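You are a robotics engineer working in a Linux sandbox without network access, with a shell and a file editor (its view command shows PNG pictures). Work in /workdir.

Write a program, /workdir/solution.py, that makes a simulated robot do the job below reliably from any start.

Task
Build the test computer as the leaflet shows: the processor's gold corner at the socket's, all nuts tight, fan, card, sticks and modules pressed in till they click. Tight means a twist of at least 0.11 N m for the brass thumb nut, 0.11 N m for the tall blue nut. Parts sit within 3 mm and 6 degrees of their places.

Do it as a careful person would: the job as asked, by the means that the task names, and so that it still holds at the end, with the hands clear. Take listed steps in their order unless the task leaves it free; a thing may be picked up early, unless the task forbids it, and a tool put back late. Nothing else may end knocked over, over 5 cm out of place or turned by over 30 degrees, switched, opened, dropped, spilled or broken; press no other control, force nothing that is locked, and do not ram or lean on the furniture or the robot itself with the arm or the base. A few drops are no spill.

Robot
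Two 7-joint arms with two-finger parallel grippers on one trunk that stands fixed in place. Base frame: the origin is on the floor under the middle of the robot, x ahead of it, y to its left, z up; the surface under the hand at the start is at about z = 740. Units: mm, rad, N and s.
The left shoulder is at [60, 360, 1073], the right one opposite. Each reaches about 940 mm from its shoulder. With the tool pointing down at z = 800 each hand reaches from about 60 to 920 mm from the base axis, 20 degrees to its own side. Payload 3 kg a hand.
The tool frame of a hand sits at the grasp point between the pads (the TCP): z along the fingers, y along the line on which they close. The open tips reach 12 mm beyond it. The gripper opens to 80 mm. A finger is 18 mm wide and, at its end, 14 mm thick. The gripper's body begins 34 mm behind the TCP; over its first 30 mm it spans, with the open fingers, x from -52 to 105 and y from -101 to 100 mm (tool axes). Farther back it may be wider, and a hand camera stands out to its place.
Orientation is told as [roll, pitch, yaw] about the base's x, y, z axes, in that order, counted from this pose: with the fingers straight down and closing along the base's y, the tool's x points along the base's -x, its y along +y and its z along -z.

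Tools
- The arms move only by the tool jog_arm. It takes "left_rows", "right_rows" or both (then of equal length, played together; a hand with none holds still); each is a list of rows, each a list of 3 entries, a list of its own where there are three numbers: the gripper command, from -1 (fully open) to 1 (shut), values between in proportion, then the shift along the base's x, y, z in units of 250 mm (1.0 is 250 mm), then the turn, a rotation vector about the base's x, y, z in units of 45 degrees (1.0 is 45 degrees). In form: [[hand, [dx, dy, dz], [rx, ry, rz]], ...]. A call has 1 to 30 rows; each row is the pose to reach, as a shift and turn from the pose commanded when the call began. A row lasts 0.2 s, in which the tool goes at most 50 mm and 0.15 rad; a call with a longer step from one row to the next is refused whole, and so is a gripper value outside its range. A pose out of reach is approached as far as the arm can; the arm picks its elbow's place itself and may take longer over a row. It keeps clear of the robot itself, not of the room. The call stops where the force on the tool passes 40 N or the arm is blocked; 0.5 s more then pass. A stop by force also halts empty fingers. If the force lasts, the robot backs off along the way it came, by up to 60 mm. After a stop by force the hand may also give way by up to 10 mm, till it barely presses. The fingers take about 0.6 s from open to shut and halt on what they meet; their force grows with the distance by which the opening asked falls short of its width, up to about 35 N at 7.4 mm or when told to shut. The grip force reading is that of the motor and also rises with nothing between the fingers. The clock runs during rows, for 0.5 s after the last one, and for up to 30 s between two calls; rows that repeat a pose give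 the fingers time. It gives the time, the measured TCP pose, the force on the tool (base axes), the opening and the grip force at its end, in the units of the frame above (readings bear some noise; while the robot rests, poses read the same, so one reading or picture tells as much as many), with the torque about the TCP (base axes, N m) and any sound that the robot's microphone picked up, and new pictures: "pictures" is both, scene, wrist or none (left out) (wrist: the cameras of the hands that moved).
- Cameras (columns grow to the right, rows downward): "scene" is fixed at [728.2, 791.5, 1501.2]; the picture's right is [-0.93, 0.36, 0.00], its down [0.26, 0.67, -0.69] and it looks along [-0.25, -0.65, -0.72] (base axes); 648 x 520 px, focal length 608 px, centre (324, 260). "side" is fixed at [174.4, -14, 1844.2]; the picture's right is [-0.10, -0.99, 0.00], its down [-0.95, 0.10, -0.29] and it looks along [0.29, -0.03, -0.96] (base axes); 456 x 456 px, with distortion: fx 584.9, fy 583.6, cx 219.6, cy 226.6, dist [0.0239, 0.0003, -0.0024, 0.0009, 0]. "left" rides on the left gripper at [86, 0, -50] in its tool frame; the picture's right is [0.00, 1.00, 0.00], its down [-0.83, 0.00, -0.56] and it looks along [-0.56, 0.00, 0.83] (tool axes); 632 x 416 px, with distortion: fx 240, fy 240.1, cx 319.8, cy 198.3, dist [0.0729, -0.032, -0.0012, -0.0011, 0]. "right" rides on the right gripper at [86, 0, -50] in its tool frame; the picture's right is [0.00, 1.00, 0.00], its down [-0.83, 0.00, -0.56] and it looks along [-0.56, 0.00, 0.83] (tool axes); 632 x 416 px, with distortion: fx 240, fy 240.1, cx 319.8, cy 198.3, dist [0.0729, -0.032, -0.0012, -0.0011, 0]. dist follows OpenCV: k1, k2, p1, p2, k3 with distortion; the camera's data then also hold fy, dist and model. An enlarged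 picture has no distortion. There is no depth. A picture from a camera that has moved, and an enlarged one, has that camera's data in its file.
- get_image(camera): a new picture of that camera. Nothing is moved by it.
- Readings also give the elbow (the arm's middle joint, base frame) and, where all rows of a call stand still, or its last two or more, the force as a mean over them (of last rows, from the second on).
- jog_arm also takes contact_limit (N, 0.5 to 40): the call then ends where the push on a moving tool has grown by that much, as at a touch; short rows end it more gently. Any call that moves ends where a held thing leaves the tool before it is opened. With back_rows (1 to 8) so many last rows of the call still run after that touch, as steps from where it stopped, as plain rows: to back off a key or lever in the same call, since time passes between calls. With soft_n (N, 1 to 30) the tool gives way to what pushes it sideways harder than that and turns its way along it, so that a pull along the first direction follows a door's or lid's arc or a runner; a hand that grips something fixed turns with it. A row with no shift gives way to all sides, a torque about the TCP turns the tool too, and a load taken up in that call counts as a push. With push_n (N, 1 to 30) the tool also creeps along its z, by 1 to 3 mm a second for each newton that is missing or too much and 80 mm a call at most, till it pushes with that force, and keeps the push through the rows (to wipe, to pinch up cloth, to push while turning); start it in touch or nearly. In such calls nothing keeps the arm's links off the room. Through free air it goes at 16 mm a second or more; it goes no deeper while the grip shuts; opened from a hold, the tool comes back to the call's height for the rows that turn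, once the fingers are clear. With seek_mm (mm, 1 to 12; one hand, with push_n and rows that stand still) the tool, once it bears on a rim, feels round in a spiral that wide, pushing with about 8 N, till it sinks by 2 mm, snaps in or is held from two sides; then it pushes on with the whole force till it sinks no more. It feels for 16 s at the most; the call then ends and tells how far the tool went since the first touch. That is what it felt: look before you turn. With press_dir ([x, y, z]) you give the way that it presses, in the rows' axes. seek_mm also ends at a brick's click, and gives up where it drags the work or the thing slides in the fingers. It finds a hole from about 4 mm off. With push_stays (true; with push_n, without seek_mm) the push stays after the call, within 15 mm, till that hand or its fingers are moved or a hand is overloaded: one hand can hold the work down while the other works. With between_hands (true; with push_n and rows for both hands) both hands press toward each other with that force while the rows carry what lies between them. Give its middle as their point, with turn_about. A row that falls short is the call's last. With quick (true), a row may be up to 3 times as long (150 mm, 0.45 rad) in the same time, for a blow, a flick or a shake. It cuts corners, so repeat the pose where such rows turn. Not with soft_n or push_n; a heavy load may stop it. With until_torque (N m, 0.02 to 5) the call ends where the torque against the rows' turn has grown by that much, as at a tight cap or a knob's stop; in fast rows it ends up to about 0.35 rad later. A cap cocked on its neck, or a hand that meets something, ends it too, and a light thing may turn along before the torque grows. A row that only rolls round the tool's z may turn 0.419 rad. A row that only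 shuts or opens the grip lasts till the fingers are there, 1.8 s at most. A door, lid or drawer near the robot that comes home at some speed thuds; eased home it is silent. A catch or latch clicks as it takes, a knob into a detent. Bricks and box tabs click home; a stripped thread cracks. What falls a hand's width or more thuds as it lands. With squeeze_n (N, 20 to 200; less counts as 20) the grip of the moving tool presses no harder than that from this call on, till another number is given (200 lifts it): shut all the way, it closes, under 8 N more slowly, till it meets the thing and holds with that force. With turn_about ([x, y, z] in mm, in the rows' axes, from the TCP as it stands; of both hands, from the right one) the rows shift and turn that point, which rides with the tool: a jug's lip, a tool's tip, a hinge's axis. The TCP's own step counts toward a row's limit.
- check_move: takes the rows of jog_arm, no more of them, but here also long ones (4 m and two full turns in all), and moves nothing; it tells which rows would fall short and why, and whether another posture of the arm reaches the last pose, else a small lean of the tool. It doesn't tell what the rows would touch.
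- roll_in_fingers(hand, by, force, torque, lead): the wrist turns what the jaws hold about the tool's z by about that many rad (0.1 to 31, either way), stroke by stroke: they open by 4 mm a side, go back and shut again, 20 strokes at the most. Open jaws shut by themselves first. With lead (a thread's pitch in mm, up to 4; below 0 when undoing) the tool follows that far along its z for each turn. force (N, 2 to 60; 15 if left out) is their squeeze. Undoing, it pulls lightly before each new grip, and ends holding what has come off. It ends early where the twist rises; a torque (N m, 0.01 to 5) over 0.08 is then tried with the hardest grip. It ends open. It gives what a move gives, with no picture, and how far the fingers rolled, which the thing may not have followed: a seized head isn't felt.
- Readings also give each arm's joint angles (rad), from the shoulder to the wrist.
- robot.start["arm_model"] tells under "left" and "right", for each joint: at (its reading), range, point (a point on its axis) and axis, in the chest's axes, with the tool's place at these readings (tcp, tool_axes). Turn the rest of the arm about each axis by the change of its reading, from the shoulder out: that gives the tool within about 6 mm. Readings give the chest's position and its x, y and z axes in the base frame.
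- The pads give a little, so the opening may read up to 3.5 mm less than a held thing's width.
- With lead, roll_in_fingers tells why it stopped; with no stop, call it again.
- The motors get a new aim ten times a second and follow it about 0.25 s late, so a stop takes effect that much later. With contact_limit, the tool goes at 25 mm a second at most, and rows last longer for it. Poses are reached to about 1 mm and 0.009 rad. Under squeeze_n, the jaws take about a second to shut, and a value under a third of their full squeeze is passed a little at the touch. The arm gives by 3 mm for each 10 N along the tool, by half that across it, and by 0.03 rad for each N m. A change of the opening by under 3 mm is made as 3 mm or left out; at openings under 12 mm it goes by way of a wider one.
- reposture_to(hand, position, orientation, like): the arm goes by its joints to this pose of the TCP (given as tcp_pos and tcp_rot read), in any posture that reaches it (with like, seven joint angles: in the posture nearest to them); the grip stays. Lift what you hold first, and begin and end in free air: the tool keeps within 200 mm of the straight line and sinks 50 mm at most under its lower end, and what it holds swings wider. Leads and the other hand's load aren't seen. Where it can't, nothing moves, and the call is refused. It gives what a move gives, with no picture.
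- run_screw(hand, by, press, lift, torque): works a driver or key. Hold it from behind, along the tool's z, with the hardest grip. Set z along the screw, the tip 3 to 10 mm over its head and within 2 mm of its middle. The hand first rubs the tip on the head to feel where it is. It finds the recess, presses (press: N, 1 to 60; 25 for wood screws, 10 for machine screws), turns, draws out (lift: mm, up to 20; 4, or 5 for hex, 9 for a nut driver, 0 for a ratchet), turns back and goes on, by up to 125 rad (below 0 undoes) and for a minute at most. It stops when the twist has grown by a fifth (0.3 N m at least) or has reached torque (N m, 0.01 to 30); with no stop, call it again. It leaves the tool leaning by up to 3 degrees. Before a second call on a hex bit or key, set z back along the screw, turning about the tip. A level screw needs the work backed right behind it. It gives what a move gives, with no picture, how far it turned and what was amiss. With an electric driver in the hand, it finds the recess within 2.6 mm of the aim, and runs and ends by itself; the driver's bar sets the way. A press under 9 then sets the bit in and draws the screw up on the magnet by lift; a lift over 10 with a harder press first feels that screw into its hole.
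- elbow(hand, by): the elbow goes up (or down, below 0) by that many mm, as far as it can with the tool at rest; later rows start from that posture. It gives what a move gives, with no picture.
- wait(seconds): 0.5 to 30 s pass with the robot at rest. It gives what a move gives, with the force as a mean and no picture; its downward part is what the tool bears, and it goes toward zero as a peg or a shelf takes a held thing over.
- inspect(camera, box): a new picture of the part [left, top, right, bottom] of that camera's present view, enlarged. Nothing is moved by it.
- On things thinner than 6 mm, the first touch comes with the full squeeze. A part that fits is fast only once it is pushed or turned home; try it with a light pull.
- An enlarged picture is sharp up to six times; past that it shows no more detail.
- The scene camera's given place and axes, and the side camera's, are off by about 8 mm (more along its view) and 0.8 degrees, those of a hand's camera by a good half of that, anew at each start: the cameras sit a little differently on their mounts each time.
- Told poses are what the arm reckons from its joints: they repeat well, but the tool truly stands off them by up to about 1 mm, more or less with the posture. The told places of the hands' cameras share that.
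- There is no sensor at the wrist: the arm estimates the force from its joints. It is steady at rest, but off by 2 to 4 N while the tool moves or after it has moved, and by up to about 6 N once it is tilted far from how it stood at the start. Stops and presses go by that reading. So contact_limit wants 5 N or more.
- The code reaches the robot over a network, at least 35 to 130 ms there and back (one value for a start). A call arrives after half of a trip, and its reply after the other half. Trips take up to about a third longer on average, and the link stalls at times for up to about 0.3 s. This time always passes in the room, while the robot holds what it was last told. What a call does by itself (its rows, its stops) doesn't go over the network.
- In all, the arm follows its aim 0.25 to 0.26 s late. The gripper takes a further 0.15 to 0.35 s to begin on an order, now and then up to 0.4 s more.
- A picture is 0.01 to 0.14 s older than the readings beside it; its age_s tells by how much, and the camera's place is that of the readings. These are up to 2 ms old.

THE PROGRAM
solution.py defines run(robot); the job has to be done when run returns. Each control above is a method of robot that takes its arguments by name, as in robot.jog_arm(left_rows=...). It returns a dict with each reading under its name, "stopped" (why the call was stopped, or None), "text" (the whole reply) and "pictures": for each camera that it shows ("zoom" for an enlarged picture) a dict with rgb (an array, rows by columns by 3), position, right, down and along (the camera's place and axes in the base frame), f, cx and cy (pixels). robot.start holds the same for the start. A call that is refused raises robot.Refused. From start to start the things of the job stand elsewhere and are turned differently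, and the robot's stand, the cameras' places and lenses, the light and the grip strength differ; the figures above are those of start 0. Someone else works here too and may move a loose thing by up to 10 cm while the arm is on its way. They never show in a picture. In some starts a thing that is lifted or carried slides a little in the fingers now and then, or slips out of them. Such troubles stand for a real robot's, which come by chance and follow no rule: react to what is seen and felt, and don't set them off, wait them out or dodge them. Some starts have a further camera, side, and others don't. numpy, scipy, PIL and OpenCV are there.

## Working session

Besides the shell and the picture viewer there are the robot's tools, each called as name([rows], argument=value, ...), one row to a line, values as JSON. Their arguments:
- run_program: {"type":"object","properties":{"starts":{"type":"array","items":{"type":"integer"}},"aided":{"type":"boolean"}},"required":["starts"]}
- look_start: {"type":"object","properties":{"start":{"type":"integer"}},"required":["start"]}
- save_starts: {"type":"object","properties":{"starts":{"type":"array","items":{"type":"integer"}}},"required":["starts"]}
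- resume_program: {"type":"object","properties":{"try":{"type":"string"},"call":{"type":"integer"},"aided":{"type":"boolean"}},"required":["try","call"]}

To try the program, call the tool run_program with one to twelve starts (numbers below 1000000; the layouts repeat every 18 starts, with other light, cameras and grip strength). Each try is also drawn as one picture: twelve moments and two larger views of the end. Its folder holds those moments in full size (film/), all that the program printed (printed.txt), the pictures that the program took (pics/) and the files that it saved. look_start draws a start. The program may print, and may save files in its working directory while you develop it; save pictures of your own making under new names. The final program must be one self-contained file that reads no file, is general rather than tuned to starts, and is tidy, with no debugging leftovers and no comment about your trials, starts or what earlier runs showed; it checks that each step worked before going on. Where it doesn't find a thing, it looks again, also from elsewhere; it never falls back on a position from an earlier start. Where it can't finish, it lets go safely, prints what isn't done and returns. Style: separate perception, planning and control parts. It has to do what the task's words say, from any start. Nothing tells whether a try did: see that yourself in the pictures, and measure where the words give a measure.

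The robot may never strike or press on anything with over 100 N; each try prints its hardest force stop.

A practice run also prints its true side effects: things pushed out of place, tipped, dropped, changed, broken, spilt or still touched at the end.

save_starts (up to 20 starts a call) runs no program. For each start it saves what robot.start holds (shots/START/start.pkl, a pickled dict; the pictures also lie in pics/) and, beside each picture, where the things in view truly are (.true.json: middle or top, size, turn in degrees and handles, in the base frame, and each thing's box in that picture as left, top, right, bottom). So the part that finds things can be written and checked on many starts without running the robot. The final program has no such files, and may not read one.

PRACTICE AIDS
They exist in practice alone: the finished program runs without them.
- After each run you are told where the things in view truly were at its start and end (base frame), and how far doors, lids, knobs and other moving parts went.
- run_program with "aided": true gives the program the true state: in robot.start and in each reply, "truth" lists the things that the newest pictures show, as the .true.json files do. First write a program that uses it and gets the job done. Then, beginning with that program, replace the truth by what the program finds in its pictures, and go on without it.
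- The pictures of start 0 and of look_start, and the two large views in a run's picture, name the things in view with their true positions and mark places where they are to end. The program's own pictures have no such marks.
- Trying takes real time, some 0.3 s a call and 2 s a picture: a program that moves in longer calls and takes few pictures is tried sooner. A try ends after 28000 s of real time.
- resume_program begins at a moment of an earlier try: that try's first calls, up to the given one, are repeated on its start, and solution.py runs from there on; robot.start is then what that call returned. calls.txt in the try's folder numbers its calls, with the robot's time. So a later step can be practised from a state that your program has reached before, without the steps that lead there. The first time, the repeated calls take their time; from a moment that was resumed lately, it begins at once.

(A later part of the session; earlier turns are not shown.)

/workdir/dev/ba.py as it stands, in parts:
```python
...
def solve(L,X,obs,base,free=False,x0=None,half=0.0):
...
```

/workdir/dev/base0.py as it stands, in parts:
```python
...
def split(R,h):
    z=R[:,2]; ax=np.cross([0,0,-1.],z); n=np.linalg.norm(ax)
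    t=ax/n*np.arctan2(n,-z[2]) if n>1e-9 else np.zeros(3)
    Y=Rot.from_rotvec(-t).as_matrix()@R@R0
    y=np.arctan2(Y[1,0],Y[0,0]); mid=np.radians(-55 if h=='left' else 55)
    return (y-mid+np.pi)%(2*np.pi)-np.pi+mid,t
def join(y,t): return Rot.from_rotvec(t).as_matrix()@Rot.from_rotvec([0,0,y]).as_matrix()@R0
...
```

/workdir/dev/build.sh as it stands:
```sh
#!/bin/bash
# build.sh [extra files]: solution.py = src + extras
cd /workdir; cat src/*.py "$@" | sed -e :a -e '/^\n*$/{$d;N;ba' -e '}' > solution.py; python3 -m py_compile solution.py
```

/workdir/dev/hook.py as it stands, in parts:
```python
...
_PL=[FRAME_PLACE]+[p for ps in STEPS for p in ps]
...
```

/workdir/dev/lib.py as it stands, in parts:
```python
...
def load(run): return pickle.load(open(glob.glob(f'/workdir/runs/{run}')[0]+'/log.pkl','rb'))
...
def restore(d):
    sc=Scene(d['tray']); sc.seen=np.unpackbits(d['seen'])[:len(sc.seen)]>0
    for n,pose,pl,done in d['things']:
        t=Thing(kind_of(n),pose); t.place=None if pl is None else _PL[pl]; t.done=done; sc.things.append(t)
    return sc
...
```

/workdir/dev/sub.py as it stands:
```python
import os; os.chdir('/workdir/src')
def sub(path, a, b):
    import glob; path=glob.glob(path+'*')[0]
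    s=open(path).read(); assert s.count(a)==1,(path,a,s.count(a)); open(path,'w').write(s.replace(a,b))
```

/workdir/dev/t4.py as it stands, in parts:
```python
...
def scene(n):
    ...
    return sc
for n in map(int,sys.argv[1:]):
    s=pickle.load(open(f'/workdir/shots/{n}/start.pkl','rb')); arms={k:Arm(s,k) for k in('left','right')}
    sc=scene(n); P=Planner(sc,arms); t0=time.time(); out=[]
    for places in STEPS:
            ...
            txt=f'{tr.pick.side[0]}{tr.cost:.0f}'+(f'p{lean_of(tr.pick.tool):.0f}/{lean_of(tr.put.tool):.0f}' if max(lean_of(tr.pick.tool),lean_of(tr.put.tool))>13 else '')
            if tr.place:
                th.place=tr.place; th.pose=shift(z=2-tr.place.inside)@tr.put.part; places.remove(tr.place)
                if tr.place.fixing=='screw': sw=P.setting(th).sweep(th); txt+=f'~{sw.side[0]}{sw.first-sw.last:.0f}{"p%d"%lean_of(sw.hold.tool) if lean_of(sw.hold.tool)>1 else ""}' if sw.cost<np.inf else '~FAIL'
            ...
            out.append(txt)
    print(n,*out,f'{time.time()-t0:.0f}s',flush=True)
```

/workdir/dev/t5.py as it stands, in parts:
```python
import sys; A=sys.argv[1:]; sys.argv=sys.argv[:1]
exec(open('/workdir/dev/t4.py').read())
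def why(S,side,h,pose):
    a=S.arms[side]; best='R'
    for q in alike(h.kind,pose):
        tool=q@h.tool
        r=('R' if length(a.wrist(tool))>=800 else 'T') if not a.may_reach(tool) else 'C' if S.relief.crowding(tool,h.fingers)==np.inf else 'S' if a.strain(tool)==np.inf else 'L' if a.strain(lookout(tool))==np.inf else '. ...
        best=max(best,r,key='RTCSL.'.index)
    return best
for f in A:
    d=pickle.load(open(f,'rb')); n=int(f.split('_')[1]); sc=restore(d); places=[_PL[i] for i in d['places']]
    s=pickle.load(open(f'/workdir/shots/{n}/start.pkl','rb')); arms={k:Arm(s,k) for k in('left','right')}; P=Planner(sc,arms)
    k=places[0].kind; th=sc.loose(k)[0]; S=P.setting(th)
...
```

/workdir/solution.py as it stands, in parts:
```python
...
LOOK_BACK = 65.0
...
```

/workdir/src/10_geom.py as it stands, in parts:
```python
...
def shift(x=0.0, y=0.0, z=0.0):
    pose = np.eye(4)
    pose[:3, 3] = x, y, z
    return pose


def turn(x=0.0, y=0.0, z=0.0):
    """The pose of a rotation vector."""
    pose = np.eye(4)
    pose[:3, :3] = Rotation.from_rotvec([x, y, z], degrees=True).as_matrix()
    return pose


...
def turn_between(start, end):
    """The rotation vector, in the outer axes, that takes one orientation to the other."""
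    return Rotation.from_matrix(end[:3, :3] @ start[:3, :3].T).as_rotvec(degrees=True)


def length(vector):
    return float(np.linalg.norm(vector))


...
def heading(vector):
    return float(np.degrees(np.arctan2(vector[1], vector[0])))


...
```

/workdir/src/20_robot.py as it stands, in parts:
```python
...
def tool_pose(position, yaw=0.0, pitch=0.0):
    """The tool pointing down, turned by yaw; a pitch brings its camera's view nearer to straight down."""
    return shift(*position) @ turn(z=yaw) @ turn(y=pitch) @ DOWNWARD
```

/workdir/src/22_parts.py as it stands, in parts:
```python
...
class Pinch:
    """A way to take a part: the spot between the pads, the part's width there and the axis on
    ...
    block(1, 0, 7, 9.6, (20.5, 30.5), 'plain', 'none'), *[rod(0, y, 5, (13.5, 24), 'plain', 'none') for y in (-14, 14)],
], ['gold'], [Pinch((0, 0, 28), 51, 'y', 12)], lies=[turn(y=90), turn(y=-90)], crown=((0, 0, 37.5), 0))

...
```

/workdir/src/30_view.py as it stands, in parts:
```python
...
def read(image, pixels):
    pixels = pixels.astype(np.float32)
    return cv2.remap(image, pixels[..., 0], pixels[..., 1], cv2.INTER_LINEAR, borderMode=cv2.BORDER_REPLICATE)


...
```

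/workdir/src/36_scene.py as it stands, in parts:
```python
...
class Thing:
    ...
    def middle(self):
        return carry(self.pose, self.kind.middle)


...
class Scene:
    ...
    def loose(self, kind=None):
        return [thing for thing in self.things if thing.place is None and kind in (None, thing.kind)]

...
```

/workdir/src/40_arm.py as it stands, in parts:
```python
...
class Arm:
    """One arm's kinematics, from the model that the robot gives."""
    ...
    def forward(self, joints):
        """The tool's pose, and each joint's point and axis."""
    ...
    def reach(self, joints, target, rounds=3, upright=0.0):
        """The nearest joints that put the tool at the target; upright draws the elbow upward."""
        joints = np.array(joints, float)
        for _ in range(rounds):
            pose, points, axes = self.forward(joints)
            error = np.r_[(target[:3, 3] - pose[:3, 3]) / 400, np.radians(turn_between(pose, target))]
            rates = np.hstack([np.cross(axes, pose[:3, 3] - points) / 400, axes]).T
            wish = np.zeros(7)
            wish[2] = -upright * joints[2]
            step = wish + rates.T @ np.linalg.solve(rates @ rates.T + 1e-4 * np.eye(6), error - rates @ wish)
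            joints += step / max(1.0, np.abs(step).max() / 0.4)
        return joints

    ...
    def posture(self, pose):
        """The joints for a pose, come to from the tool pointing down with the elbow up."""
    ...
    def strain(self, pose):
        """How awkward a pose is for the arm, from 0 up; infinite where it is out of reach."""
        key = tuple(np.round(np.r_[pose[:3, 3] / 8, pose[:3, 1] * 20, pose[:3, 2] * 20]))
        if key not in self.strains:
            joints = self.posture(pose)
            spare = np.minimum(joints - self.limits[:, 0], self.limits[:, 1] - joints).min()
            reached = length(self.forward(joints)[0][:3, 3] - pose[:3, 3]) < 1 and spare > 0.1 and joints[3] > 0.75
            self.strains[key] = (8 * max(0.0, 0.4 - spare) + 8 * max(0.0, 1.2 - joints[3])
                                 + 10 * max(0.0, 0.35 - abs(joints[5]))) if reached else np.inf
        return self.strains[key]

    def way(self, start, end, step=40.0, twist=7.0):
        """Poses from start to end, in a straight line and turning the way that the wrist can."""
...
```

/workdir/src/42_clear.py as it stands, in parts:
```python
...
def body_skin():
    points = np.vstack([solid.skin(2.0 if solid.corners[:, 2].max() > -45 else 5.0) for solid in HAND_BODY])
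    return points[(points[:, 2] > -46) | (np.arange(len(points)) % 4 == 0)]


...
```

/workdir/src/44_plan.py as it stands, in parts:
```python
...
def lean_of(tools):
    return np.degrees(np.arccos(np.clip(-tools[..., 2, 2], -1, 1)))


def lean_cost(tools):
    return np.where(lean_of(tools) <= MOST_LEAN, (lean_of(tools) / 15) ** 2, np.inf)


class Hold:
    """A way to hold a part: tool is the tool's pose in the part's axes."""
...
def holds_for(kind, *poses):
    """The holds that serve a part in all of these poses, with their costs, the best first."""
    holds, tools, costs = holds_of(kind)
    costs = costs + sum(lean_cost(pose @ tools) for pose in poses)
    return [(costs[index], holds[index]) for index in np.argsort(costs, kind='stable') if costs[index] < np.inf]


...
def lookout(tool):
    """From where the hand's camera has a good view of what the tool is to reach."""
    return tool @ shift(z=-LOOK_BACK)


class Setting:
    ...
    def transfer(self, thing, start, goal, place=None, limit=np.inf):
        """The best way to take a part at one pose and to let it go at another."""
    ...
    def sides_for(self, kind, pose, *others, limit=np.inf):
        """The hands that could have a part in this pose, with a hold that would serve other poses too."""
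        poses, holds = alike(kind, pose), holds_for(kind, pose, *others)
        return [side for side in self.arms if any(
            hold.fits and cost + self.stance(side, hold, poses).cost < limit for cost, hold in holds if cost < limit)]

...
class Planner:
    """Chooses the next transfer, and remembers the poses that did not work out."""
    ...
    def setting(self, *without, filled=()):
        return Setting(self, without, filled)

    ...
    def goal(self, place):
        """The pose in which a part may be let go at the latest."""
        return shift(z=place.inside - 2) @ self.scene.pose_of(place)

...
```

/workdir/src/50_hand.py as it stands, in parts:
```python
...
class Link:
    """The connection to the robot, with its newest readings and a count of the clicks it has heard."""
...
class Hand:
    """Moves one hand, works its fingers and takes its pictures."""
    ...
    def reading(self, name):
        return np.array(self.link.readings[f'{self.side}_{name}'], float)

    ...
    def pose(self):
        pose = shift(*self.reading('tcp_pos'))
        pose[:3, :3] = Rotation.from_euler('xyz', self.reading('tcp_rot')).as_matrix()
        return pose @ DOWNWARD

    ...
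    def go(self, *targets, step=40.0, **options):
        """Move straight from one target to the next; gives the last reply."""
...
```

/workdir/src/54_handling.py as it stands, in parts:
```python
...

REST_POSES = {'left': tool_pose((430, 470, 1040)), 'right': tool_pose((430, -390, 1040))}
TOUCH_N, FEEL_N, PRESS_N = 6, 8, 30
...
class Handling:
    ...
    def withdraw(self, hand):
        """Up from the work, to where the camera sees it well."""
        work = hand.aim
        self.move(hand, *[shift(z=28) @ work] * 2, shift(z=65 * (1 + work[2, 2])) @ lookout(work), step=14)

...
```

```bash
cd /workdir; python3 - <<'E'
exec(open('/workdir/dev/sub.py').read())
sub('44',"** 2, np.inf)\n\n\nclass Hold","** 2, np.inf)[()]\n\n\nclass Hold")
E
cat > /tmp/c.py <<'E'
import sys; A=sys.argv[1:]; sys.argv=sys.argv[:1]
exec(open('/workdir/dev/t5.py').read().split("for f in A:")[0].replace("A=sys.argv[1:]; ",""))
for f in A:
    d=pickle.load(open(f,'rb')); n=int(f.split('_')[1]); sc=restore(d); places=[_PL[i] for i in d['places']]
    s=pickle.load(open(f'/workdir/shots/{n}/start.pkl','rb')); arms={k:Arm(s,k) for k in('left','right')}; P=Planner(sc,arms)
    k=places[0].kind; th=sc.loose(k)[0]; S=P.setting(th); goal=P.goal(places[0])
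    print(f,sc.tray[:2,3].round(),th.middle.round(),th.pose[2,:3].round(1),round(heading(th.pose[:3,2])),S.sides_for(k,goal,th.pose))
    for sg in(1,-1):
      for c in(0,0.2*6):
        hs=[h for _,h in holds_for(k,th.pose) if h.cost==c and h.tool[1,1]*sg>0]; hs.sort(key=lambda h:lean_of(goal@h.tool))
        print('  ',sg,''.join(why(S,'right',h,th.pose) if h.fits else 'x' for h in hs),round(heading((th.pose@hs[0].tool)[:3,1])-90))
    for spot in((420,0),(500,200),(450,-250)):
        print('  ',spot,*[f"{S.transfer(th,q,goal).cost:.0f}/{S.transfer(th,th.pose,q).cost:.0f}" for y in range(0,360,30) for q in [shift(*spot,740)@turn(z=y)@k.rests[1]]])
E
python3 /tmp/c.py /tmp/fail_{3,6,15}_yel.pkl
```

```text
/tmp/fail_3_yel.pkl [ 585. -295.] [ 468. -469.  746.] [-1. -0.  0.] 40 ['left', 'right']
   1 CCCCCCCCCCCCCCCCCCCCCCCCCC 40
   1 CCCCCCCCCCCCCCCCCCCCCCCCCC 40
   -1 TTTTTTTTTTTTTTTTTTTTCCCCCC -140
   -1 TTTTTTTTTTTTTTTTTTTTCCCCCC -140
   (420, 0) inf/4 inf/10 inf/inf inf/inf inf/inf inf/4 inf/10 inf/10 inf/inf inf/inf inf/inf inf/16
   (500, 200) inf/8 inf/10 inf/inf inf/inf inf/10 inf/8 inf/8 inf/8 inf/11 inf/inf inf/inf inf/11
   (450, -250) inf/3 inf/4 inf/4 inf/5 inf/7 inf/7 inf/6 inf/8 inf/inf inf/8 inf/6 inf/4
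/tmp/fail_6_yel.pkl [ 583. -345.] [ 615. -542.  746.] [-1. -0.  0.] 46 ['left', 'right']
   1 CCCCCCCCCCCCCCCCCCCCCCCCCC 46
   1 CCCCCCCCCCCCCCCCCCCCCCCCCC 46
   -1 TTTTTTTTTTTTTTTCCCCCCCCCCC -134
   -1 TTTTTTTTTTTTTTTCCCCCCCCCCC -134
   (420, 0) inf/5 inf/3 inf/inf inf/inf inf/6 inf/7 inf/5 inf/6 inf/inf inf/inf inf/inf inf/4
   (500, 200) inf/inf inf/9 inf/7 inf/7 inf/7 inf/7 inf/6 inf/21 inf/10 inf/11 inf/9 inf/7
   (450, -250) inf/6 inf/3 inf/4 inf/5 inf/6 inf/21 inf/4 inf/6 inf/7 inf/7 inf/6 inf/inf
/tmp/fail_15_yel.pkl [ 684. -295.] [ 673. -434.  746.] [-1. -0.  0.] 37 ['left', 'right']
   1 CCCCCCCCCCCCCCCCCCCCCCCCCC 37
   1 CCCCCCCCCCCCCCCCCCCCCCCCCC 37
   -1 TTTTTTTTTTTTTTTTTTTTTTTTTT -143
   -1 TTTTTTTTTTTTTTTTTTTTTTTTTT -143
   (420, 0) 23/inf 23/inf 22/inf 22/inf 22/inf 23/inf 24/inf inf/inf inf/inf inf/inf 24/inf 23/inf
   (500, 200) inf/inf inf/inf inf/inf inf/inf inf/inf 27/inf 27/inf 28/inf 29/inf inf/inf 27/inf 28/inf
   (450, -250) 23/inf 23/inf 22/inf 22/inf 24/inf inf/inf inf/inf inf/inf inf/inf 25/inf 23/inf 23/inf
```

```bash
cd /workdir; cat > /tmp/c.py <<'E'
import sys; sys.argv=sys.argv[:1]
exec(open('/workdir/dev/t4.py').read())
s=pickle.load(open(f'/workdir/shots/3/start.pkl','rb')); arms={k:Arm(s,k) for k in('left','right')}
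print(arms['left'].limits.T)
for side,a in arms.items():
  for p in(-30,-40,-45,-52):
    for T in(tool_pose((505,-63,820),0,p),lookout(tool_pose((505,-63,820),0,p))):
        j=a.posture(T); print(side,p,j,round(length(a.forward(j)[0][:3,3]-T[:3,3]),1),round(a.strain(T),1))
E
python3 /tmp/c.py
```

```text
[[-2.86 -1.73 -2.86  0.1  -2.86 -0.58 -3.65]
 [ 2.86  1.73  2.86  3.04  2.86  3.12  2.08]]
left -30 [ 1.3   0.61 -0.55  2.15 -0.68  0.14  1.54] 0.0 2.1
left -30 [ 1.11  0.37 -0.32  2.22 -0.94  0.33  1.7 ] 0.0 0.3
left -40 [ 1.64  0.79 -0.89  2.17 -0.73  0.    1.77] 0.0 4.3
left -40 [ 1.21  0.39 -0.38  2.22 -1.35  0.39  2.13] 0.0 inf
left -45 [ 1.78  0.93 -1.01  2.21 -0.57 -0.08  1.75] 0.0 3.3
left -45 [ 1.2   0.39 -0.33  2.22 -1.52  0.47  2.3 ] 0.0 inf
left -52 [ 1.93  1.12 -1.07  2.25 -0.16 -0.14  1.54] 0.0 2.1
left -52 [ 1.64  0.52 -0.76  2.23 -1.56  0.41  2.5 ] 0.0 inf
right -30 [ 1.45  0.59 -0.85  2.46 -0.49 -0.16  1.28] 0.0 1.9
right -30 [ 0.84  0.2  -0.28  2.46 -1.36  0.23  1.89] 0.0 2.9
right -40 [ 1.64  0.76 -0.88  2.52  0.06 -0.33  0.97] 0.0 1.4
right -40 [ 0.9   0.2  -0.27  2.45 -1.81  0.36  2.37] 0.0 inf
right -45 [ 1.63  0.8  -0.78  2.51  0.41 -0.42  0.72] 0.0 1.9
right -45 [ 0.96  0.2  -0.28  2.47 -1.93  0.45  2.53] 0.0 inf
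right -52 [ 1.6   0.86 -0.68  2.47  0.68 -0.55  0.55] 0.0 inf
right -52 [ 2.02  0.87 -1.    2.68  0.44 -0.41  0.89] 0.0 1.9
```

```bash
cd /workdir; cat > /tmp/e.py <<'E'
exec(open('/workdir/dev/sub.py').read())
sub('44',"    return tool @ shift(z=-LOOK_BACK)\n","    return shift(z=LOOK_BACK) @ tool\n")
sub('54',"shift(z=65 * (1 + work[2, 2])) @ lookout(work), step=14)","lookout(work), step=14)")
sub('22',"[Pinch((0, 0, 28), 51, 'y', 12)], lies","[Pinch((0, 0, 28), 51, 'y', 12), Pinch((0, 0, 17), 51, 'y', 9), Pinch((0, 0, 18.8), 37.5, 'z', 9)],\n    lies")
E
python3 /tmp/e.py; cat > dev/e20.py <<'E'

def run(robot):
    link=Link(robot); hands={s:Hand(link,s) for s in('left','right')}
    for side,h in hands.items():
      for x in (505,555):
        for pick in (tool_pose((450,100*h.arm.sign,900),0,42),):
            T=tool_pose((x,-63,885),0,-48); U=tool_pose((x,-63,830),0,-48)
            h.go(pick)
            poses=h.arm.way(h.aim,T,40,12)+h.arm.way(T,U,30)
            rows=[[-1.0,((p[:3,3]-h.aim[:3,3])/250).tolist(),(turn_between(h.aim,p)/45).tolist()] for p in poses]
            r=robot.check_move(**{side+'_rows':rows}); print(side,x,len(rows),'CHECK',r['text'][:400],[k for k in r if k not in link.readings])
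            for p in(T,U):
                t=link.readings['time_s']; r=h.go(p); print('  ',r['stopped'],(h.position-p[:3,3]).round(1),turn_between(h.pose,p).round(1),h.joints,h.reading('elbow'),'mine',h.arm.posture(p),round(r['time_s']-t,1))
            h.go(T); h.go(REST_POSES[side]); print('   rest',h.joints)
E
dev/build.sh dev/hook.py dev/e20.py
```

```text
(no output)
```

run_program(starts=[3], aided=true)

```text
start 3: the program ran to its end; ended at 46 s after 24 calls; force stops 1, the hardest at 40 N; side effects: none; picture: runs/019_start3/film.png
truly, at the start (base frame, mm): small mainboard middle [484.0, 242.0, 771.0], turned -10.0 degrees; orange board spacer middle [677.0, 195.0, 747.0], turned 171.0 degrees; orange board spacer middle [553.0, 365.0, 747.0], turned -87.0 degrees; orange board spacer middle [407.0, 341.0, 747.0], turned -119.0 degrees; small processor middle [523.0, -210.0, 757.0], turned -90.0 degrees; heat sink middle [417.0, -283.0, 755.0], turned -41.0 degrees; brass thumb nut middle [443.0, 108.0, 747.0], turned -78.0 degrees; brass thumb nut middle [457.0, 69.0, 747.0], turned -96.0 degrees; brass thumb nut middle [409.0, 60.0, 747.0], turned -56.0 degrees; brass thumb nut middle [455.0, -9.0, 747.0], turned 113.0 degrees; tall blue nut middle [448.0, -56.0, 755.0], turned -68.0 degrees; tall blue nut middle [422.0, -146.0, 749.0], turned 171.0 degrees; white sink fan middle [520.0, -300.0, 752.0], turned -90.0 degrees; blue memory stick middle [667.0, -335.0, 762.0], turned -90.0 degrees; blue memory stick middle [625.0, -335.0, 762.0], turned -90.0 degrees; green network card middle [625.0, -202.0, 776.0], turned -90.0 degrees
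truly, at the end (base frame, mm): small mainboard middle [484.0, 242.0, 771.0], turned -10.0 degrees; orange board spacer middle [677.0, 195.0, 747.0], turned 171.0 degrees; orange board spacer middle [553.0, 365.0, 747.0], turned -87.0 degrees; orange board spacer middle [407.0, 341.0, 747.0], turned -119.0 degrees; small processor middle [523.0, -210.0, 757.0], turned -90.0 degrees; heat sink middle [417.0, -283.0, 755.0], turned -41.0 degrees; brass thumb nut middle [443.0, 108.0, 747.0], turned -78.0 degrees; brass thumb nut middle [457.0, 69.0, 747.0], turned -96.0 degrees; brass thumb nut middle [409.0, 60.0, 747.0], turned -56.0 degrees; brass thumb nut middle [455.0, -9.0, 747.0], turned 113.0 degrees; tall blue nut middle [448.0, -56.0, 755.0], turned -68.0 degrees; tall blue nut middle [422.0, -146.0, 749.0], turned 171.0 degrees; white sink fan middle [520.0, -300.0, 752.0], turned -90.0 degrees; blue memory stick middle [667.0, -335.0, 762.0], turned -90.0 degrees; blue memory stick middle [625.0, -335.0, 762.0], turned -90.0 degrees; green network card middle [625.0, -202.0, 776.0], turned -90.0 degrees
left 505 10 CHECK every row is in reach ['every row is in reach']
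   None [0.2 0.3 0. ] [0.  0.1 0. ] [ 1.95  0.88 -1.12  2.3  -0.12 -0.04  1.31] [  30.9   83.8 1246.1] mine [ 1.13  0.41 -0.33  2.14 -1.56  0.47  2.27] 5.0
   None [ 0.5  0.6 -0.2] [0.  0.1 0. ] [ 1.88  1.01 -1.02  2.26 -0.07 -0.11  1.36] [  39.2   62.1 1205. ] mine [ 1.85  0.98 -1.07  2.22 -0.57 -0.09  1.8 ] 1.1
   rest [ 2.17  0.58 -2.49  2.61  0.4   1.05 -0.61]
left 555 10 CHECK every row is in reach ['every row is in reach']
   None [ 0.3 -0.2  0.4] [ 0.  -0.2 -0.2] [ 2.86 -1.01 -1.92  2.07 -2.08  1.23  1.99] [ 352.   363.9 1217.9] mine [ 1.15  0.51 -0.44  2.02 -1.49  0.37  2.19] 3.4
   None [-0.2 -0.4  0.2] [-0.1 -0.2 -0.2] [ 2.86 -1.21 -1.93  2.05 -2.25  1.32  1.99] [ 374.9  371.9 1157. ] mine [ 1.69  0.99 -1.02  2.1  -0.57 -0.09  1.73] 1.0
   rest [ 1.17 -1.43 -1.11  2.51 -1.11  1.72  0.6 ]
right 505 10 CHECK every row is in reach ['every row is in reach']
   None [-0.2  0.7  0.7] [-0.1  0.   0.2] [ 1.89  0.77 -1.1   2.6   0.16 -0.33  0.93] [  51.9 -103.1 1275.2] mine [ 0.85  0.23 -0.23  2.39 -1.96  0.45  2.49] 4.5
   None [-0.4 -0.1 -0.4] [ 0.1  0.1 -0.2] [ 1.76  0.9  -0.94  2.54  0.19 -0.43  1.  ] [  73.1  -75.  1232.2] mine [ 1.67  0.83 -0.81  2.52  0.46 -0.44  0.71] 0.9
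   rest [ 2.29  0.68 -2.41  2.64  0.5   1.1  -0.49]
right 555 10 CHECK every row is in reach ['every row is in reach']
   None [-0.1  0.6  0.5] [-0.   0.2 -0.1] [ 2.52 -0.79 -1.9   2.34 -2.14  1.01  2.06] [ 303.  -438.1 1277.1] mine [ 1.21  0.4  -0.69  2.22 -1.97  0.24  2.56] 3.2
   None [ 0.2 -0.7 -0.7] [0. 0. 0.] [ 2.52 -1.06 -1.94  2.33 -2.33  1.17  2.03] [ 341.2 -466.3 1201.9] mine [ 1.55  0.86 -0.82  2.41  0.32 -0.42  0.76] 1.1
   rest [ 2.31 -1.12 -1.71  2.42 -2.2   1.23  1.84]
```

```bash
cd /workdir; cut -c1-260 runs/019_start3/log.txt; grep -h "joints allow" -r runs/019_start3/printed.txt | head -2; cat runs/019_start3/calls.txt | head -5
```

```text
[1] l  7r g80  > 449.8 99.7 900.2 | 0.3 41.9 0.0 | F -2 0 -0 T -0.14 0.03 -0.28 w 80.1 E 295 1332 
[2] l  13r g80  > 505.2 -62.7 885.0 | 0.0 -48.1 0.0 | F 0 0 0 T 0.11 -0.03 -0.14 w 80.1 E 84 1246 
[3] l  2r g80  > 505.5 -62.4 829.8 | 0.0 -48.1 0.0 | F 1 2 -0 T -0.01 0.20 -0.21 w 80.1 E 62 1205 
[4] l  2r g80  > 505.6 -62.3 884.6 | 0.0 -48.0 -0.1 | F 1 2 -1 T 0.07 -0.01 -0.14 w 80.1 E 84 1245 
[5] l  15r g80  > 429.4 469.6 1040.6 | -0.1 -0.1 -0.1 | F 0 -0 -1 T 0.03 0.17 -0.26 w 80.1 E 234 1373 
[6] l  10r g80  > 450.1 99.7 900.0 | -0.1 42.2 0.0 | F -1 -0 -1 T 0.03 0.07 -0.25 w 80.1 E 411 1284 
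[7] l  13r g80  > 555.3 -63.2 885.4 | 0.0 -47.8 0.2 | F 0 1 1 T 0.08 0.02 -0.15 w 80.1 E 364 1218 
[8] l  2r g80  > 554.8 -63.4 830.2 | 0.1 -47.8 0.1 | F 1 0 2 T 0.09 0.35 -0.22 w 80.1 E 372 1157 
[9] l  2r g80  > 554.7 -63.1 885.8 | -0.3 -48.0 0.2 | F 1 0 0 T 0.36 -0.09 -0.18 w 80.1 E 403 1131 
[10] l  15r g80  > 430.9 471.0 1039.9 | 0.0 -0.2 -0.1 | F -0 -1 -1 T 0.09 0.03 -0.05 w 80.1 E 672 1153 
[11] r  8r g80  > 449.3 -99.4 899.7 | -0.3 42.1 -0.3 | F 4 1 -0 T 0.02 0.30 0.28 w 80.1 E -292 1332 
[12] r  13r g80  > 504.8 -62.3 885.7 | 0.2 -48.0 -0.3 | F -3 -0 2 T -0.16 -0.18 -0.19 w 80.1 E -103 1275 
[13] r  2r g80  > 504.6 -63.1 829.6 | -0.1 -48.1 0.3 | F -1 1 2 T 0.00 -0.09 -0.27 w 80.1 E -75 1232 
[14] r  2r g80  > 505.8 -63.7 885.4 | -0.1 -47.9 0.3 | F -3 0 0 T -0.11 -0.23 -0.32 w 80.1 E -104 1276 
[15] r  10r g80  > 429.7 -390.5 1039.5 | 0.3 -0.1 -0.1 | F 2 1 -2 T -0.04 0.06 0.15 w 80.1 E -210 1357 
[16] r  9r g80  > 451.1 -99.7 899.7 | -0.1 42.1 0.0 | F 4 1 -2 T -0.11 0.49 0.21 w 80.1 E -405 1287 
[17] r  13r g80  > 554.9 -62.4 885.5 | 0.0 -48.2 0.1 | F -1 -1 -0 T 0.02 -0.16 -0.17 w 80.1 E -438 1277 
[18] r  2r g80  > 555.2 -63.7 829.3 | -0.1 -48.0 0.0 | F -2 1 1 T -0.07 -0.06 -0.51 w 80.1 E -466 1202 
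[19] r  2r g80  > 554.9 -63.3 885.2 | -0.1 -47.9 0.0 | F -1 1 -0 T -0.12 -0.30 -0.46 w 80.1 E -499 1194 
[20] r  10r g80  > 547.2 -81.4 894.7 | 0.0 -45.0 0.2 | F -3 0 2 T 0.00 -0.26 -0.34 w 80.1 E -518 1201 the right forearm leant on something, up to 76 N | stops so far: 1, the hardest at 40 N | row 2: the force on the tool passed its limit at 40 N (the readings 
1 2.0 s jog_arm
2 2.0 s check_move
3 7.0 s jog_arm
4 8.1 s jog_arm
5 9.1 s jog_arm
```

```bash
cd /workdir; cat > /tmp/c.py <<'E'
exec(open('/workdir/dev/lib.py').read())
s=pickle.load(open(f'/workdir/shots/3/start.pkl','rb')); arms={k:Arm(s,k) for k in('left','right')}
for side,a in arms.items():
    j=np.array(s[side+'_joint angles']); P=a.forward(j)[0]; print(side,j)
    for T in (tool_pose((450,100*a.sign,900),0,42),tool_pose((505,-63,885),0,-48),tool_pose((505,-63,830),0,-48),tool_pose((505,-63,885),0,-48),REST_POSES[side]):
        for p in a.way(P,T,8,2): j=a.reach(j,p,2)
        P=T; print('  ',j,a.forward(j)[1][3].round())
print(np.c_[arms['right'].points,arms['right'].axes].round(2))
E
python3 /tmp/c.py
```

```text
left [ 0.08 -0.07  0.12  2.1   0.01  1.11  0.19]
   [0.22 0.41 0.26 2.   0.22 1.42 0.38] [ 249.  296. 1332.]
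   [ 1.03  0.4  -0.22  2.14 -1.58  0.51  2.27] [ 177.  200. 1333.]
   [ 1.03  0.53 -0.22  2.08 -1.69  0.5   2.42] [ 193.  172. 1304.]
   [ 1.03  0.4  -0.22  2.14 -1.58  0.51  2.27] [ 177.  200. 1333.]
   [ 0.67 -0.73 -0.89  2.59 -0.61  1.15  0.2 ] [ -36.  518. 1343.]
right [ 0.11  0.17  0.05  1.97 -0.01  1.    0.16]
   [0.26 0.4  0.22 1.99 0.24 1.42 0.37] [ 247. -292. 1332.]
   [ 0.78  0.22 -0.16  2.39 -1.97  0.46  2.48] [ 175. -265. 1363.]
   [ 0.77  0.37 -0.14  2.33 -2.1   0.5   2.66] [ 204. -235. 1338.]
   [ 0.78  0.22 -0.16  2.39 -1.97  0.46  2.48] [ 175. -265. 1363.]
   [ 0.71 -0.69 -0.75  2.64 -0.51  1.1   0.33] [ -21. -503. 1355.]
[[  59.9  -360.1  1073.1     0.      0.      1.  ]
 [  59.9  -360.1  1073.1    -0.11    0.99    0.  ]
 [ 112.4  -354.3  1384.6     0.17    0.02    0.99]
 [ 192.7  -341.3  1370.9    -0.16    0.99    0.01]
 [ 556.4  -281.7  1234.9     0.83    0.14   -0.54]
 [ 556.4  -281.7  1234.9    -0.16    0.99    0.  ]
 [ 643.2  -267.3  1127.9    -0.      0.     -1.  ]]
```

```bash
cd /workdir; cat > /tmp/c.py <<'E'
exec(open('/workdir/dev/lib.py').read())
s=pickle.load(open(f'/workdir/shots/3/start.pkl','rb')); arms={k:Arm(s,k) for k in('left','right')}
def reach(self,joints,target,rounds,M,damp):
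    joints=np.array(joints,float)
    for _ in range(rounds):
        pose,points,axes=self.forward(joints)
        error=np.r_[(target[:3,3]-pose[:3,3])/400,np.radians(turn_between(pose,target))]
        rates=np.hstack([np.cross(axes,pose[:3,3]-points)/400,axes]).T
        free=np.ones(7)
        for _ in range(2):
            J=rates*free; step=J.T@np.linalg.solve(J@J.T+damp*np.eye(6),error)
            free=free*~(((joints+step>self.limits[:,1]-M)&(step>0))|((joints+step<self.limits[:,0]+M)&(step<0)))
        joints+=step/max(1,abs(step).max()/.4)
    return joints
for M in(0.0,0.09,0.4,0.7):
  for side,a in arms.items():
    j=np.array(s[side+'_joint angles']); P=a.forward(j)[0]; o=[]
    for T in (tool_pose((450,100*a.sign,900),0,42),tool_pose((505,-63,885),0,-48),tool_pose((505,-63,830),0,-48),tool_pose((505,-63,885),0,-48),REST_POSES[side]):
        for p in a.way(P,T,8,2): j=reach(a,j,p,2,M,1e-4)
        P=T; o.append(j)
    print(M,side,o[1],o[2],o[4])
E
python3 /tmp/c.py
```

```text
0.0 left [ 1.81  0.73 -1.08  2.2  -1.02  0.07  2.03] [ 1.81  0.94 -1.08  2.17 -0.9  -0.06  2.07] [ 2.56  0.48 -2.86  2.62  0.16  0.99 -0.41]
0.0 right [ 1.96  1.08 -1.43  2.48 -0.97 -0.44  2.08] [ 1.92  1.25 -1.31  2.46 -0.79 -0.52  2.08] [ 2.7   0.54 -2.79  2.66  0.21  1.01 -0.25]
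0.09 left [ 1.84  0.76 -1.11  2.22 -0.92  0.04  1.96] [ 1.83  0.96 -1.08  2.19 -0.8  -0.07  1.99] [ 2.47  0.49 -2.77  2.62  0.21  1.   -0.46]
0.09 right [ 1.96  1.03 -1.41  2.5  -0.9  -0.41  1.98] [ 1.9   1.17 -1.26  2.49 -0.66 -0.48  1.9 ] [ 2.59  0.57 -2.69  2.66  0.28  1.02 -0.31]
0.4 left [ 1.91  0.84 -1.14  2.27 -0.53 -0.02  1.65] [ 1.86  0.99 -1.06  2.24 -0.43 -0.1   1.67] [ 1.79  0.82 -2.17  2.57  0.7   1.21 -0.86]
0.4 right [ 1.97  0.8  -1.34  2.51 -0.68 -0.17  1.67] [ 1.89  0.91 -1.18  2.45 -0.55 -0.17  1.67] [ 1.35 -1.45 -1.09  2.55 -1.1   1.73  0.82]
0.7 left [ 1.91  0.79 -1.1   2.23 -0.42  0.12  1.52] [ 1.85  0.92 -1.01  2.16 -0.31  0.12  1.52] [-1.79  1.36  2.01  2.26 -1.07  1.81  0.58]
0.7 right [ 2.11  1.14 -1.16  2.33  2.    0.17 -0.56] [ 1.98  1.14 -1.02  2.22  2.18  0.08 -0.73] [ 0.53  0.4  -0.4   2.33  1.98  0.03 -1.77]
```

```bash
cd /workdir; cat > /tmp/e.py <<'E'
exec(open('/workdir/dev/sub.py').read())
sub('40','''        """The nearest joints that put the tool at the target; upright draws the elbow upward."""
''','''        """The nearest joints that put the tool at the target, kept off their limits; upright draws the elbow up."""
''')
sub('40',"""            wish = np.zeros(7)
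            wish[2] = -upright * joints[2]
            step = wish + rates.T @ np.linalg.solve(rates @ rates.T + 1e-4 * np.eye(6), error - rates @ wish)
            joints += step""","""            wish, free = np.zeros(7), np.ones(7)
            wish[2] = -upright * joints[2]
            for _ in range(2):
                used = rates * free
                step = wish * free + used.T @ np.linalg.solve(used @ used.T + 1e-4 * np.eye(6), error - used @ wish)
                stuck = np.where(step > 0, self.limits[:, 1] - joints - step, joints + step - self.limits[:, 0]) < 0.2
                if not stuck.any():
                    break
                free[stuck] = 0
            joints += step""")
sub('40',"""                                 + 10 * max(0.0, 0.35 - abs(joints[5]))) if reached else np.inf""",
"""                                 + 10 * max(0.0, 0.35 - abs(joints[5])) + 3 * abs(joints[2])) if reached else np.inf""")
sub('54',"{'left': tool_pose((430, 470, 1040)), 'right': tool_pose((430, -390, 1040))}","{'left': tool_pose((620, 480, 1040)), 'right': tool_pose((620, -360, 1040))}")
s=open('/workdir/dev/t4.py').read()
s=s.replace("for n in map(int,sys.argv[1:]):","""class Sim:
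    def __init__(s,P): s.P=P; s.T=dict(REST_POSES); s.j={k:a.posture(s.T[k]) for k,a in P.arms.items()}; s.log=[]; s.n=0
    def go(s,side,*stops):
        a=s.P.arms[side]
        for T in stops:
            for p in a.way(s.T[side],T,20,5):
                s.j[side]=j=a.reach(s.j[side],p,2); F,pts,_=a.forward(j)
                s.log.append(((pts[3,1]-s.P.scene.tray[1,3]+300) if side=='right' else 999,np.minimum(j-a.limits[:,0],a.limits[:,1]-j)[:3].min(),length(F[:3,3]-p[:3,3])))
            s.T[side]=T
    def route(s,side,T,th=None): s.go(side,*s.P.setting(th).route(side,s.T[side],T,body_skin()[::5]))
    def rest(s,side):
        s.route(side,REST_POSES[side])
        if abs(s.j[side][2])>0.3: s.j[side]=s.P.arms[side].posture(REST_POSES[side]); s.n+=1
    def transfer(s,tr):
        side=tr.pick.side; o='left' if side=='right' else 'right'; s.log=[]
        if s.T[o] is not REST_POSES[o]: s.rest(o); s.T[o]=REST_POSES[o]
        if abs(s.j[side][2])>0.6: s.rest(side)
        s.route(side,lookout(tr.pick.tool)); s.go(side,tr.pick.tool); s.route(side,lookout(tr.put.tool),tr.thing); s.go(side,tr.put.tool,lookout(tr.put.tool))
        L=np.array(s.log); return (f'!E{L[:,0].min():.0f}' if L[:,0].min()<150 else '')+(f'!J{L[:,1].min():.1f}' if L[:,1].min()<.5 else '')+(f'!M{L[:,2].max():.0f}' if L[:,2].max()>3 else '')
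for n in map(int,sys.argv[1:]):""")
s=s.replace("t0=time.time(); out=[]","t0=time.time(); out=[]; sim=Sim(P)")
s=s.replace("            if tr.place:\n","            txt+=sim.transfer(tr)\n            if tr.place:\n")
s=s.replace("f'{time.time()-t0:.0f}s'","f'{time.time()-t0:.0f}s rep{sim.n}'")
open('/workdir/dev/t4.py','w').write(s)
E
python3 /tmp/e.py; rm -f /tmp/fail_*; (timeout 1500 python3 dev/t4.py 3 6 7 9 2 16 0 1 4 > /tmp/o1 2>&1 &  timeout 1500 python3 dev/t4.py 10 12 13 15 17 5 8 11 14 >/tmp/o2 2>&1; wait); cat /tmp/o1 /tmp/o2 | sed -E 's/~[lr][0-9]+ / /g; s/\^[0-9]o?//g; s/ miss//g'
```

```text
Still running in the background as job /tmp/bash_jobs.1000/87b55afa418e (pid 5692).
```

```bash
cat /tmp/bash_jobs.1000/87b55afa418e/rc 2>/dev/null; cat /tmp/o1 /tmp/o2 | sed -E 's/~[lr][0-9]+ / /g; s/\^[0-9]o?//g; s/ miss//g'
```

```text
0
3 | spa l4 l6 | mai l3 | bra l2 r2 r2 r3 | pro r10 | hea r6p16/16 | blu l1 [blu l37] r18p41/40 | fan r1 | mem r3 r2 | net r2 | red r1 | pur r1 | yel [yel r51] l28p38/52!J0.1!M8 140s rep2
6 | spa r3 r4 r3 l6 | mai l3 | bra l2 r2 r2 r2 | pro r10 | hea r10p24/24 | blu l19p42/40!J0.4 [blu l47] r17p37/44!M40 | fan r4 | mem r3 r2 | net r1 | red r1 | pur r1 | yel r26p42/48!E68!J0.4!M106 167s rep2
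7 | spa r4 r4 l3 | mai l1 | bra l2 r2 l2 | pro r18 | hea r21p40/40 | blu l20p33/48 l28p46/36!J0.4 | fan r2 | mem r3 r2 | net r1 | red r1 | pur r1 | yel [yel r46] r26p42/48!E67!J0.4!M56 64s rep3
9 | spa r4 r4 [mai l1] l3 | mai l1 | bra l1 r2 r2 r3 | pro r24p32/32 | hea r3 | blu [blu r34] r18p46/36 [blu r37] r18p46/36 | fan r3 | mem r3 r2 | net r1 | red r1 | pur r1 | yel r26p42/48!M52 168s rep0
2 | spa r4 r6 l4 l5 | mai l1 | bra l1 r2 r2 r2 | pro r17 | hea r1 | blu r22p46/36 [blu l44] l21p41/40 | fan r1 | mem r3 r2 | net r2 | red r1 | pur r1 | yel [yel r45!M755] r26p46/44!E-88!J0.2!M727 171s rep1
16 | spa l4 l4 l5 l6 | mai l2 | bra l2 l2 l2 l2 | pro r10 | hea r2 | blu [blu r40] l20p46/36 [blu l45] l18p41/40 | fan r1 | mem r3!E147 r2 | net r2 | red r1 | pur r1 | yel [yel r46] r25p38/52!M18 317s rep4
0 | spa l4 l4 l3 | mai l1 | bra l2 l2 l2 l2 | pro r10 | hea r3 | blu r23p38/44 [blu l36] l17p46/36 | fan r2 | mem r3 r2 | net r2 | red r1 | pur r1 | yel r27p38/52!E62!J0.3!M65 105s rep2
1 | spa r4 r6 | mai l3 | bra l2 r4 l3 | pro r10 | hea r2 | blu r0 r19p46/36 | fan r0 | mem r3 r2 | net r2 | red r1 | pur r1 | yel r1 44s rep2
4 | spa r5 l3 l3 l3 | mai l1 | bra r2 l2 l2 | pro r18 | hea r2!E147 | blu r21p42/40 l20p34/48 | fan r3 | mem r3!E126 r2 | net r2 | red r5 | pur r1 | yel r1 54s rep1
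10 | spa r6 r3 r3 l31p24/24 | mai l4 | bra r6~r80p8 r1 r2 FAIL | pro r17 | hea r1 | blu r23p34/48 l34p29/52!J0.4 | fan r1 | mem r3 r2 | net r1 | red r2 | pur r1 | yel [yel r49] l28p46/44 104s rep1
12 | spa l4 l10p16/16!J0.5 | mai [blu l22] l2 | bra l1 r2 r2 r3 | pro r9 | hea r2 | blu l19p46/36 [blu r40] r18p46/36 | fan r0 | mem r3 r2 | net r1 | red r2 | pur r1 | yel r1 130s rep1
13 | spa l4 l6 l6 l20 | mai l3 | bra l2 r3 | pro r17 | hea r2 | blu l24p34/48 [blu l42] r18p41/40 | fan r2 | mem r3 r2 | net r2 | red r1 | pur r1 | yel [yel r45!M785] r26p46/44!E123!J-0.8!M709 161s rep3
15 | spa l4 l9p16/16!J0.5 | mai l1 | bra l1 r2 r2 | pro r9 | hea r2 | blu r0 r18p46/36 | fan r0 | mem r3 r2 | net r1 | red r2 | pur r1 | yel FAIL 39s rep0
17 | spa r6 l4 l4 l7 | mai l2 | bra r2 l2 | pro r10 | hea r1 | blu r18p38/44 [blu r43] l18p37/44 | fan r1 | mem r3!E147 r2 | net r2 | red r5 | pur r1 | yel [yel r43] r25p38/52!M3 162s rep3
5 | spa l7 l4 l4 l22 | mai l1 | bra r2 l2 l2 l2 | pro r10 | hea r1 | blu l20p46/36 l18p46/36 | fan r1 | mem r3!E122 r2 | net r2 | red r5 | pur r1 | yel [yel r50] r25p38/52 124s rep3
8 | spa l5 r4 l4 | mai l1 | bra l3 r3 r1 l3 | pro r17 | hea r0 | blu l21p42/40 [blu r34] r18p46/36 | fan r0 | mem r3 r2 | net r2 | red r6!J0.4 | pur r1 | yel [yel r42] r25p42/48 81s rep3
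11 | spa l4 l6 | mai l2 | bra l2 l2 l2 l2 | pro r10 | hea r1 | blu r1 l21p29/52 | fan r2 | mem r3!E131 r2 | net r2 | red r1 | pur r1 | yel [yel r45!E116] r26p42/48!E56!J0.2!M8 75s rep0
14 | spa l5 r7 l4 l3 | mai l2 | bra l3 r3 r2 | pro r9 | hea r0 | blu r20p42/40 [blu r36] r18p46/36 | fan r0 | mem r3 r2 | net r2 | red r6!J0.5 | pur r1 | yel [yel r44] r25p42/48 107s rep2
```

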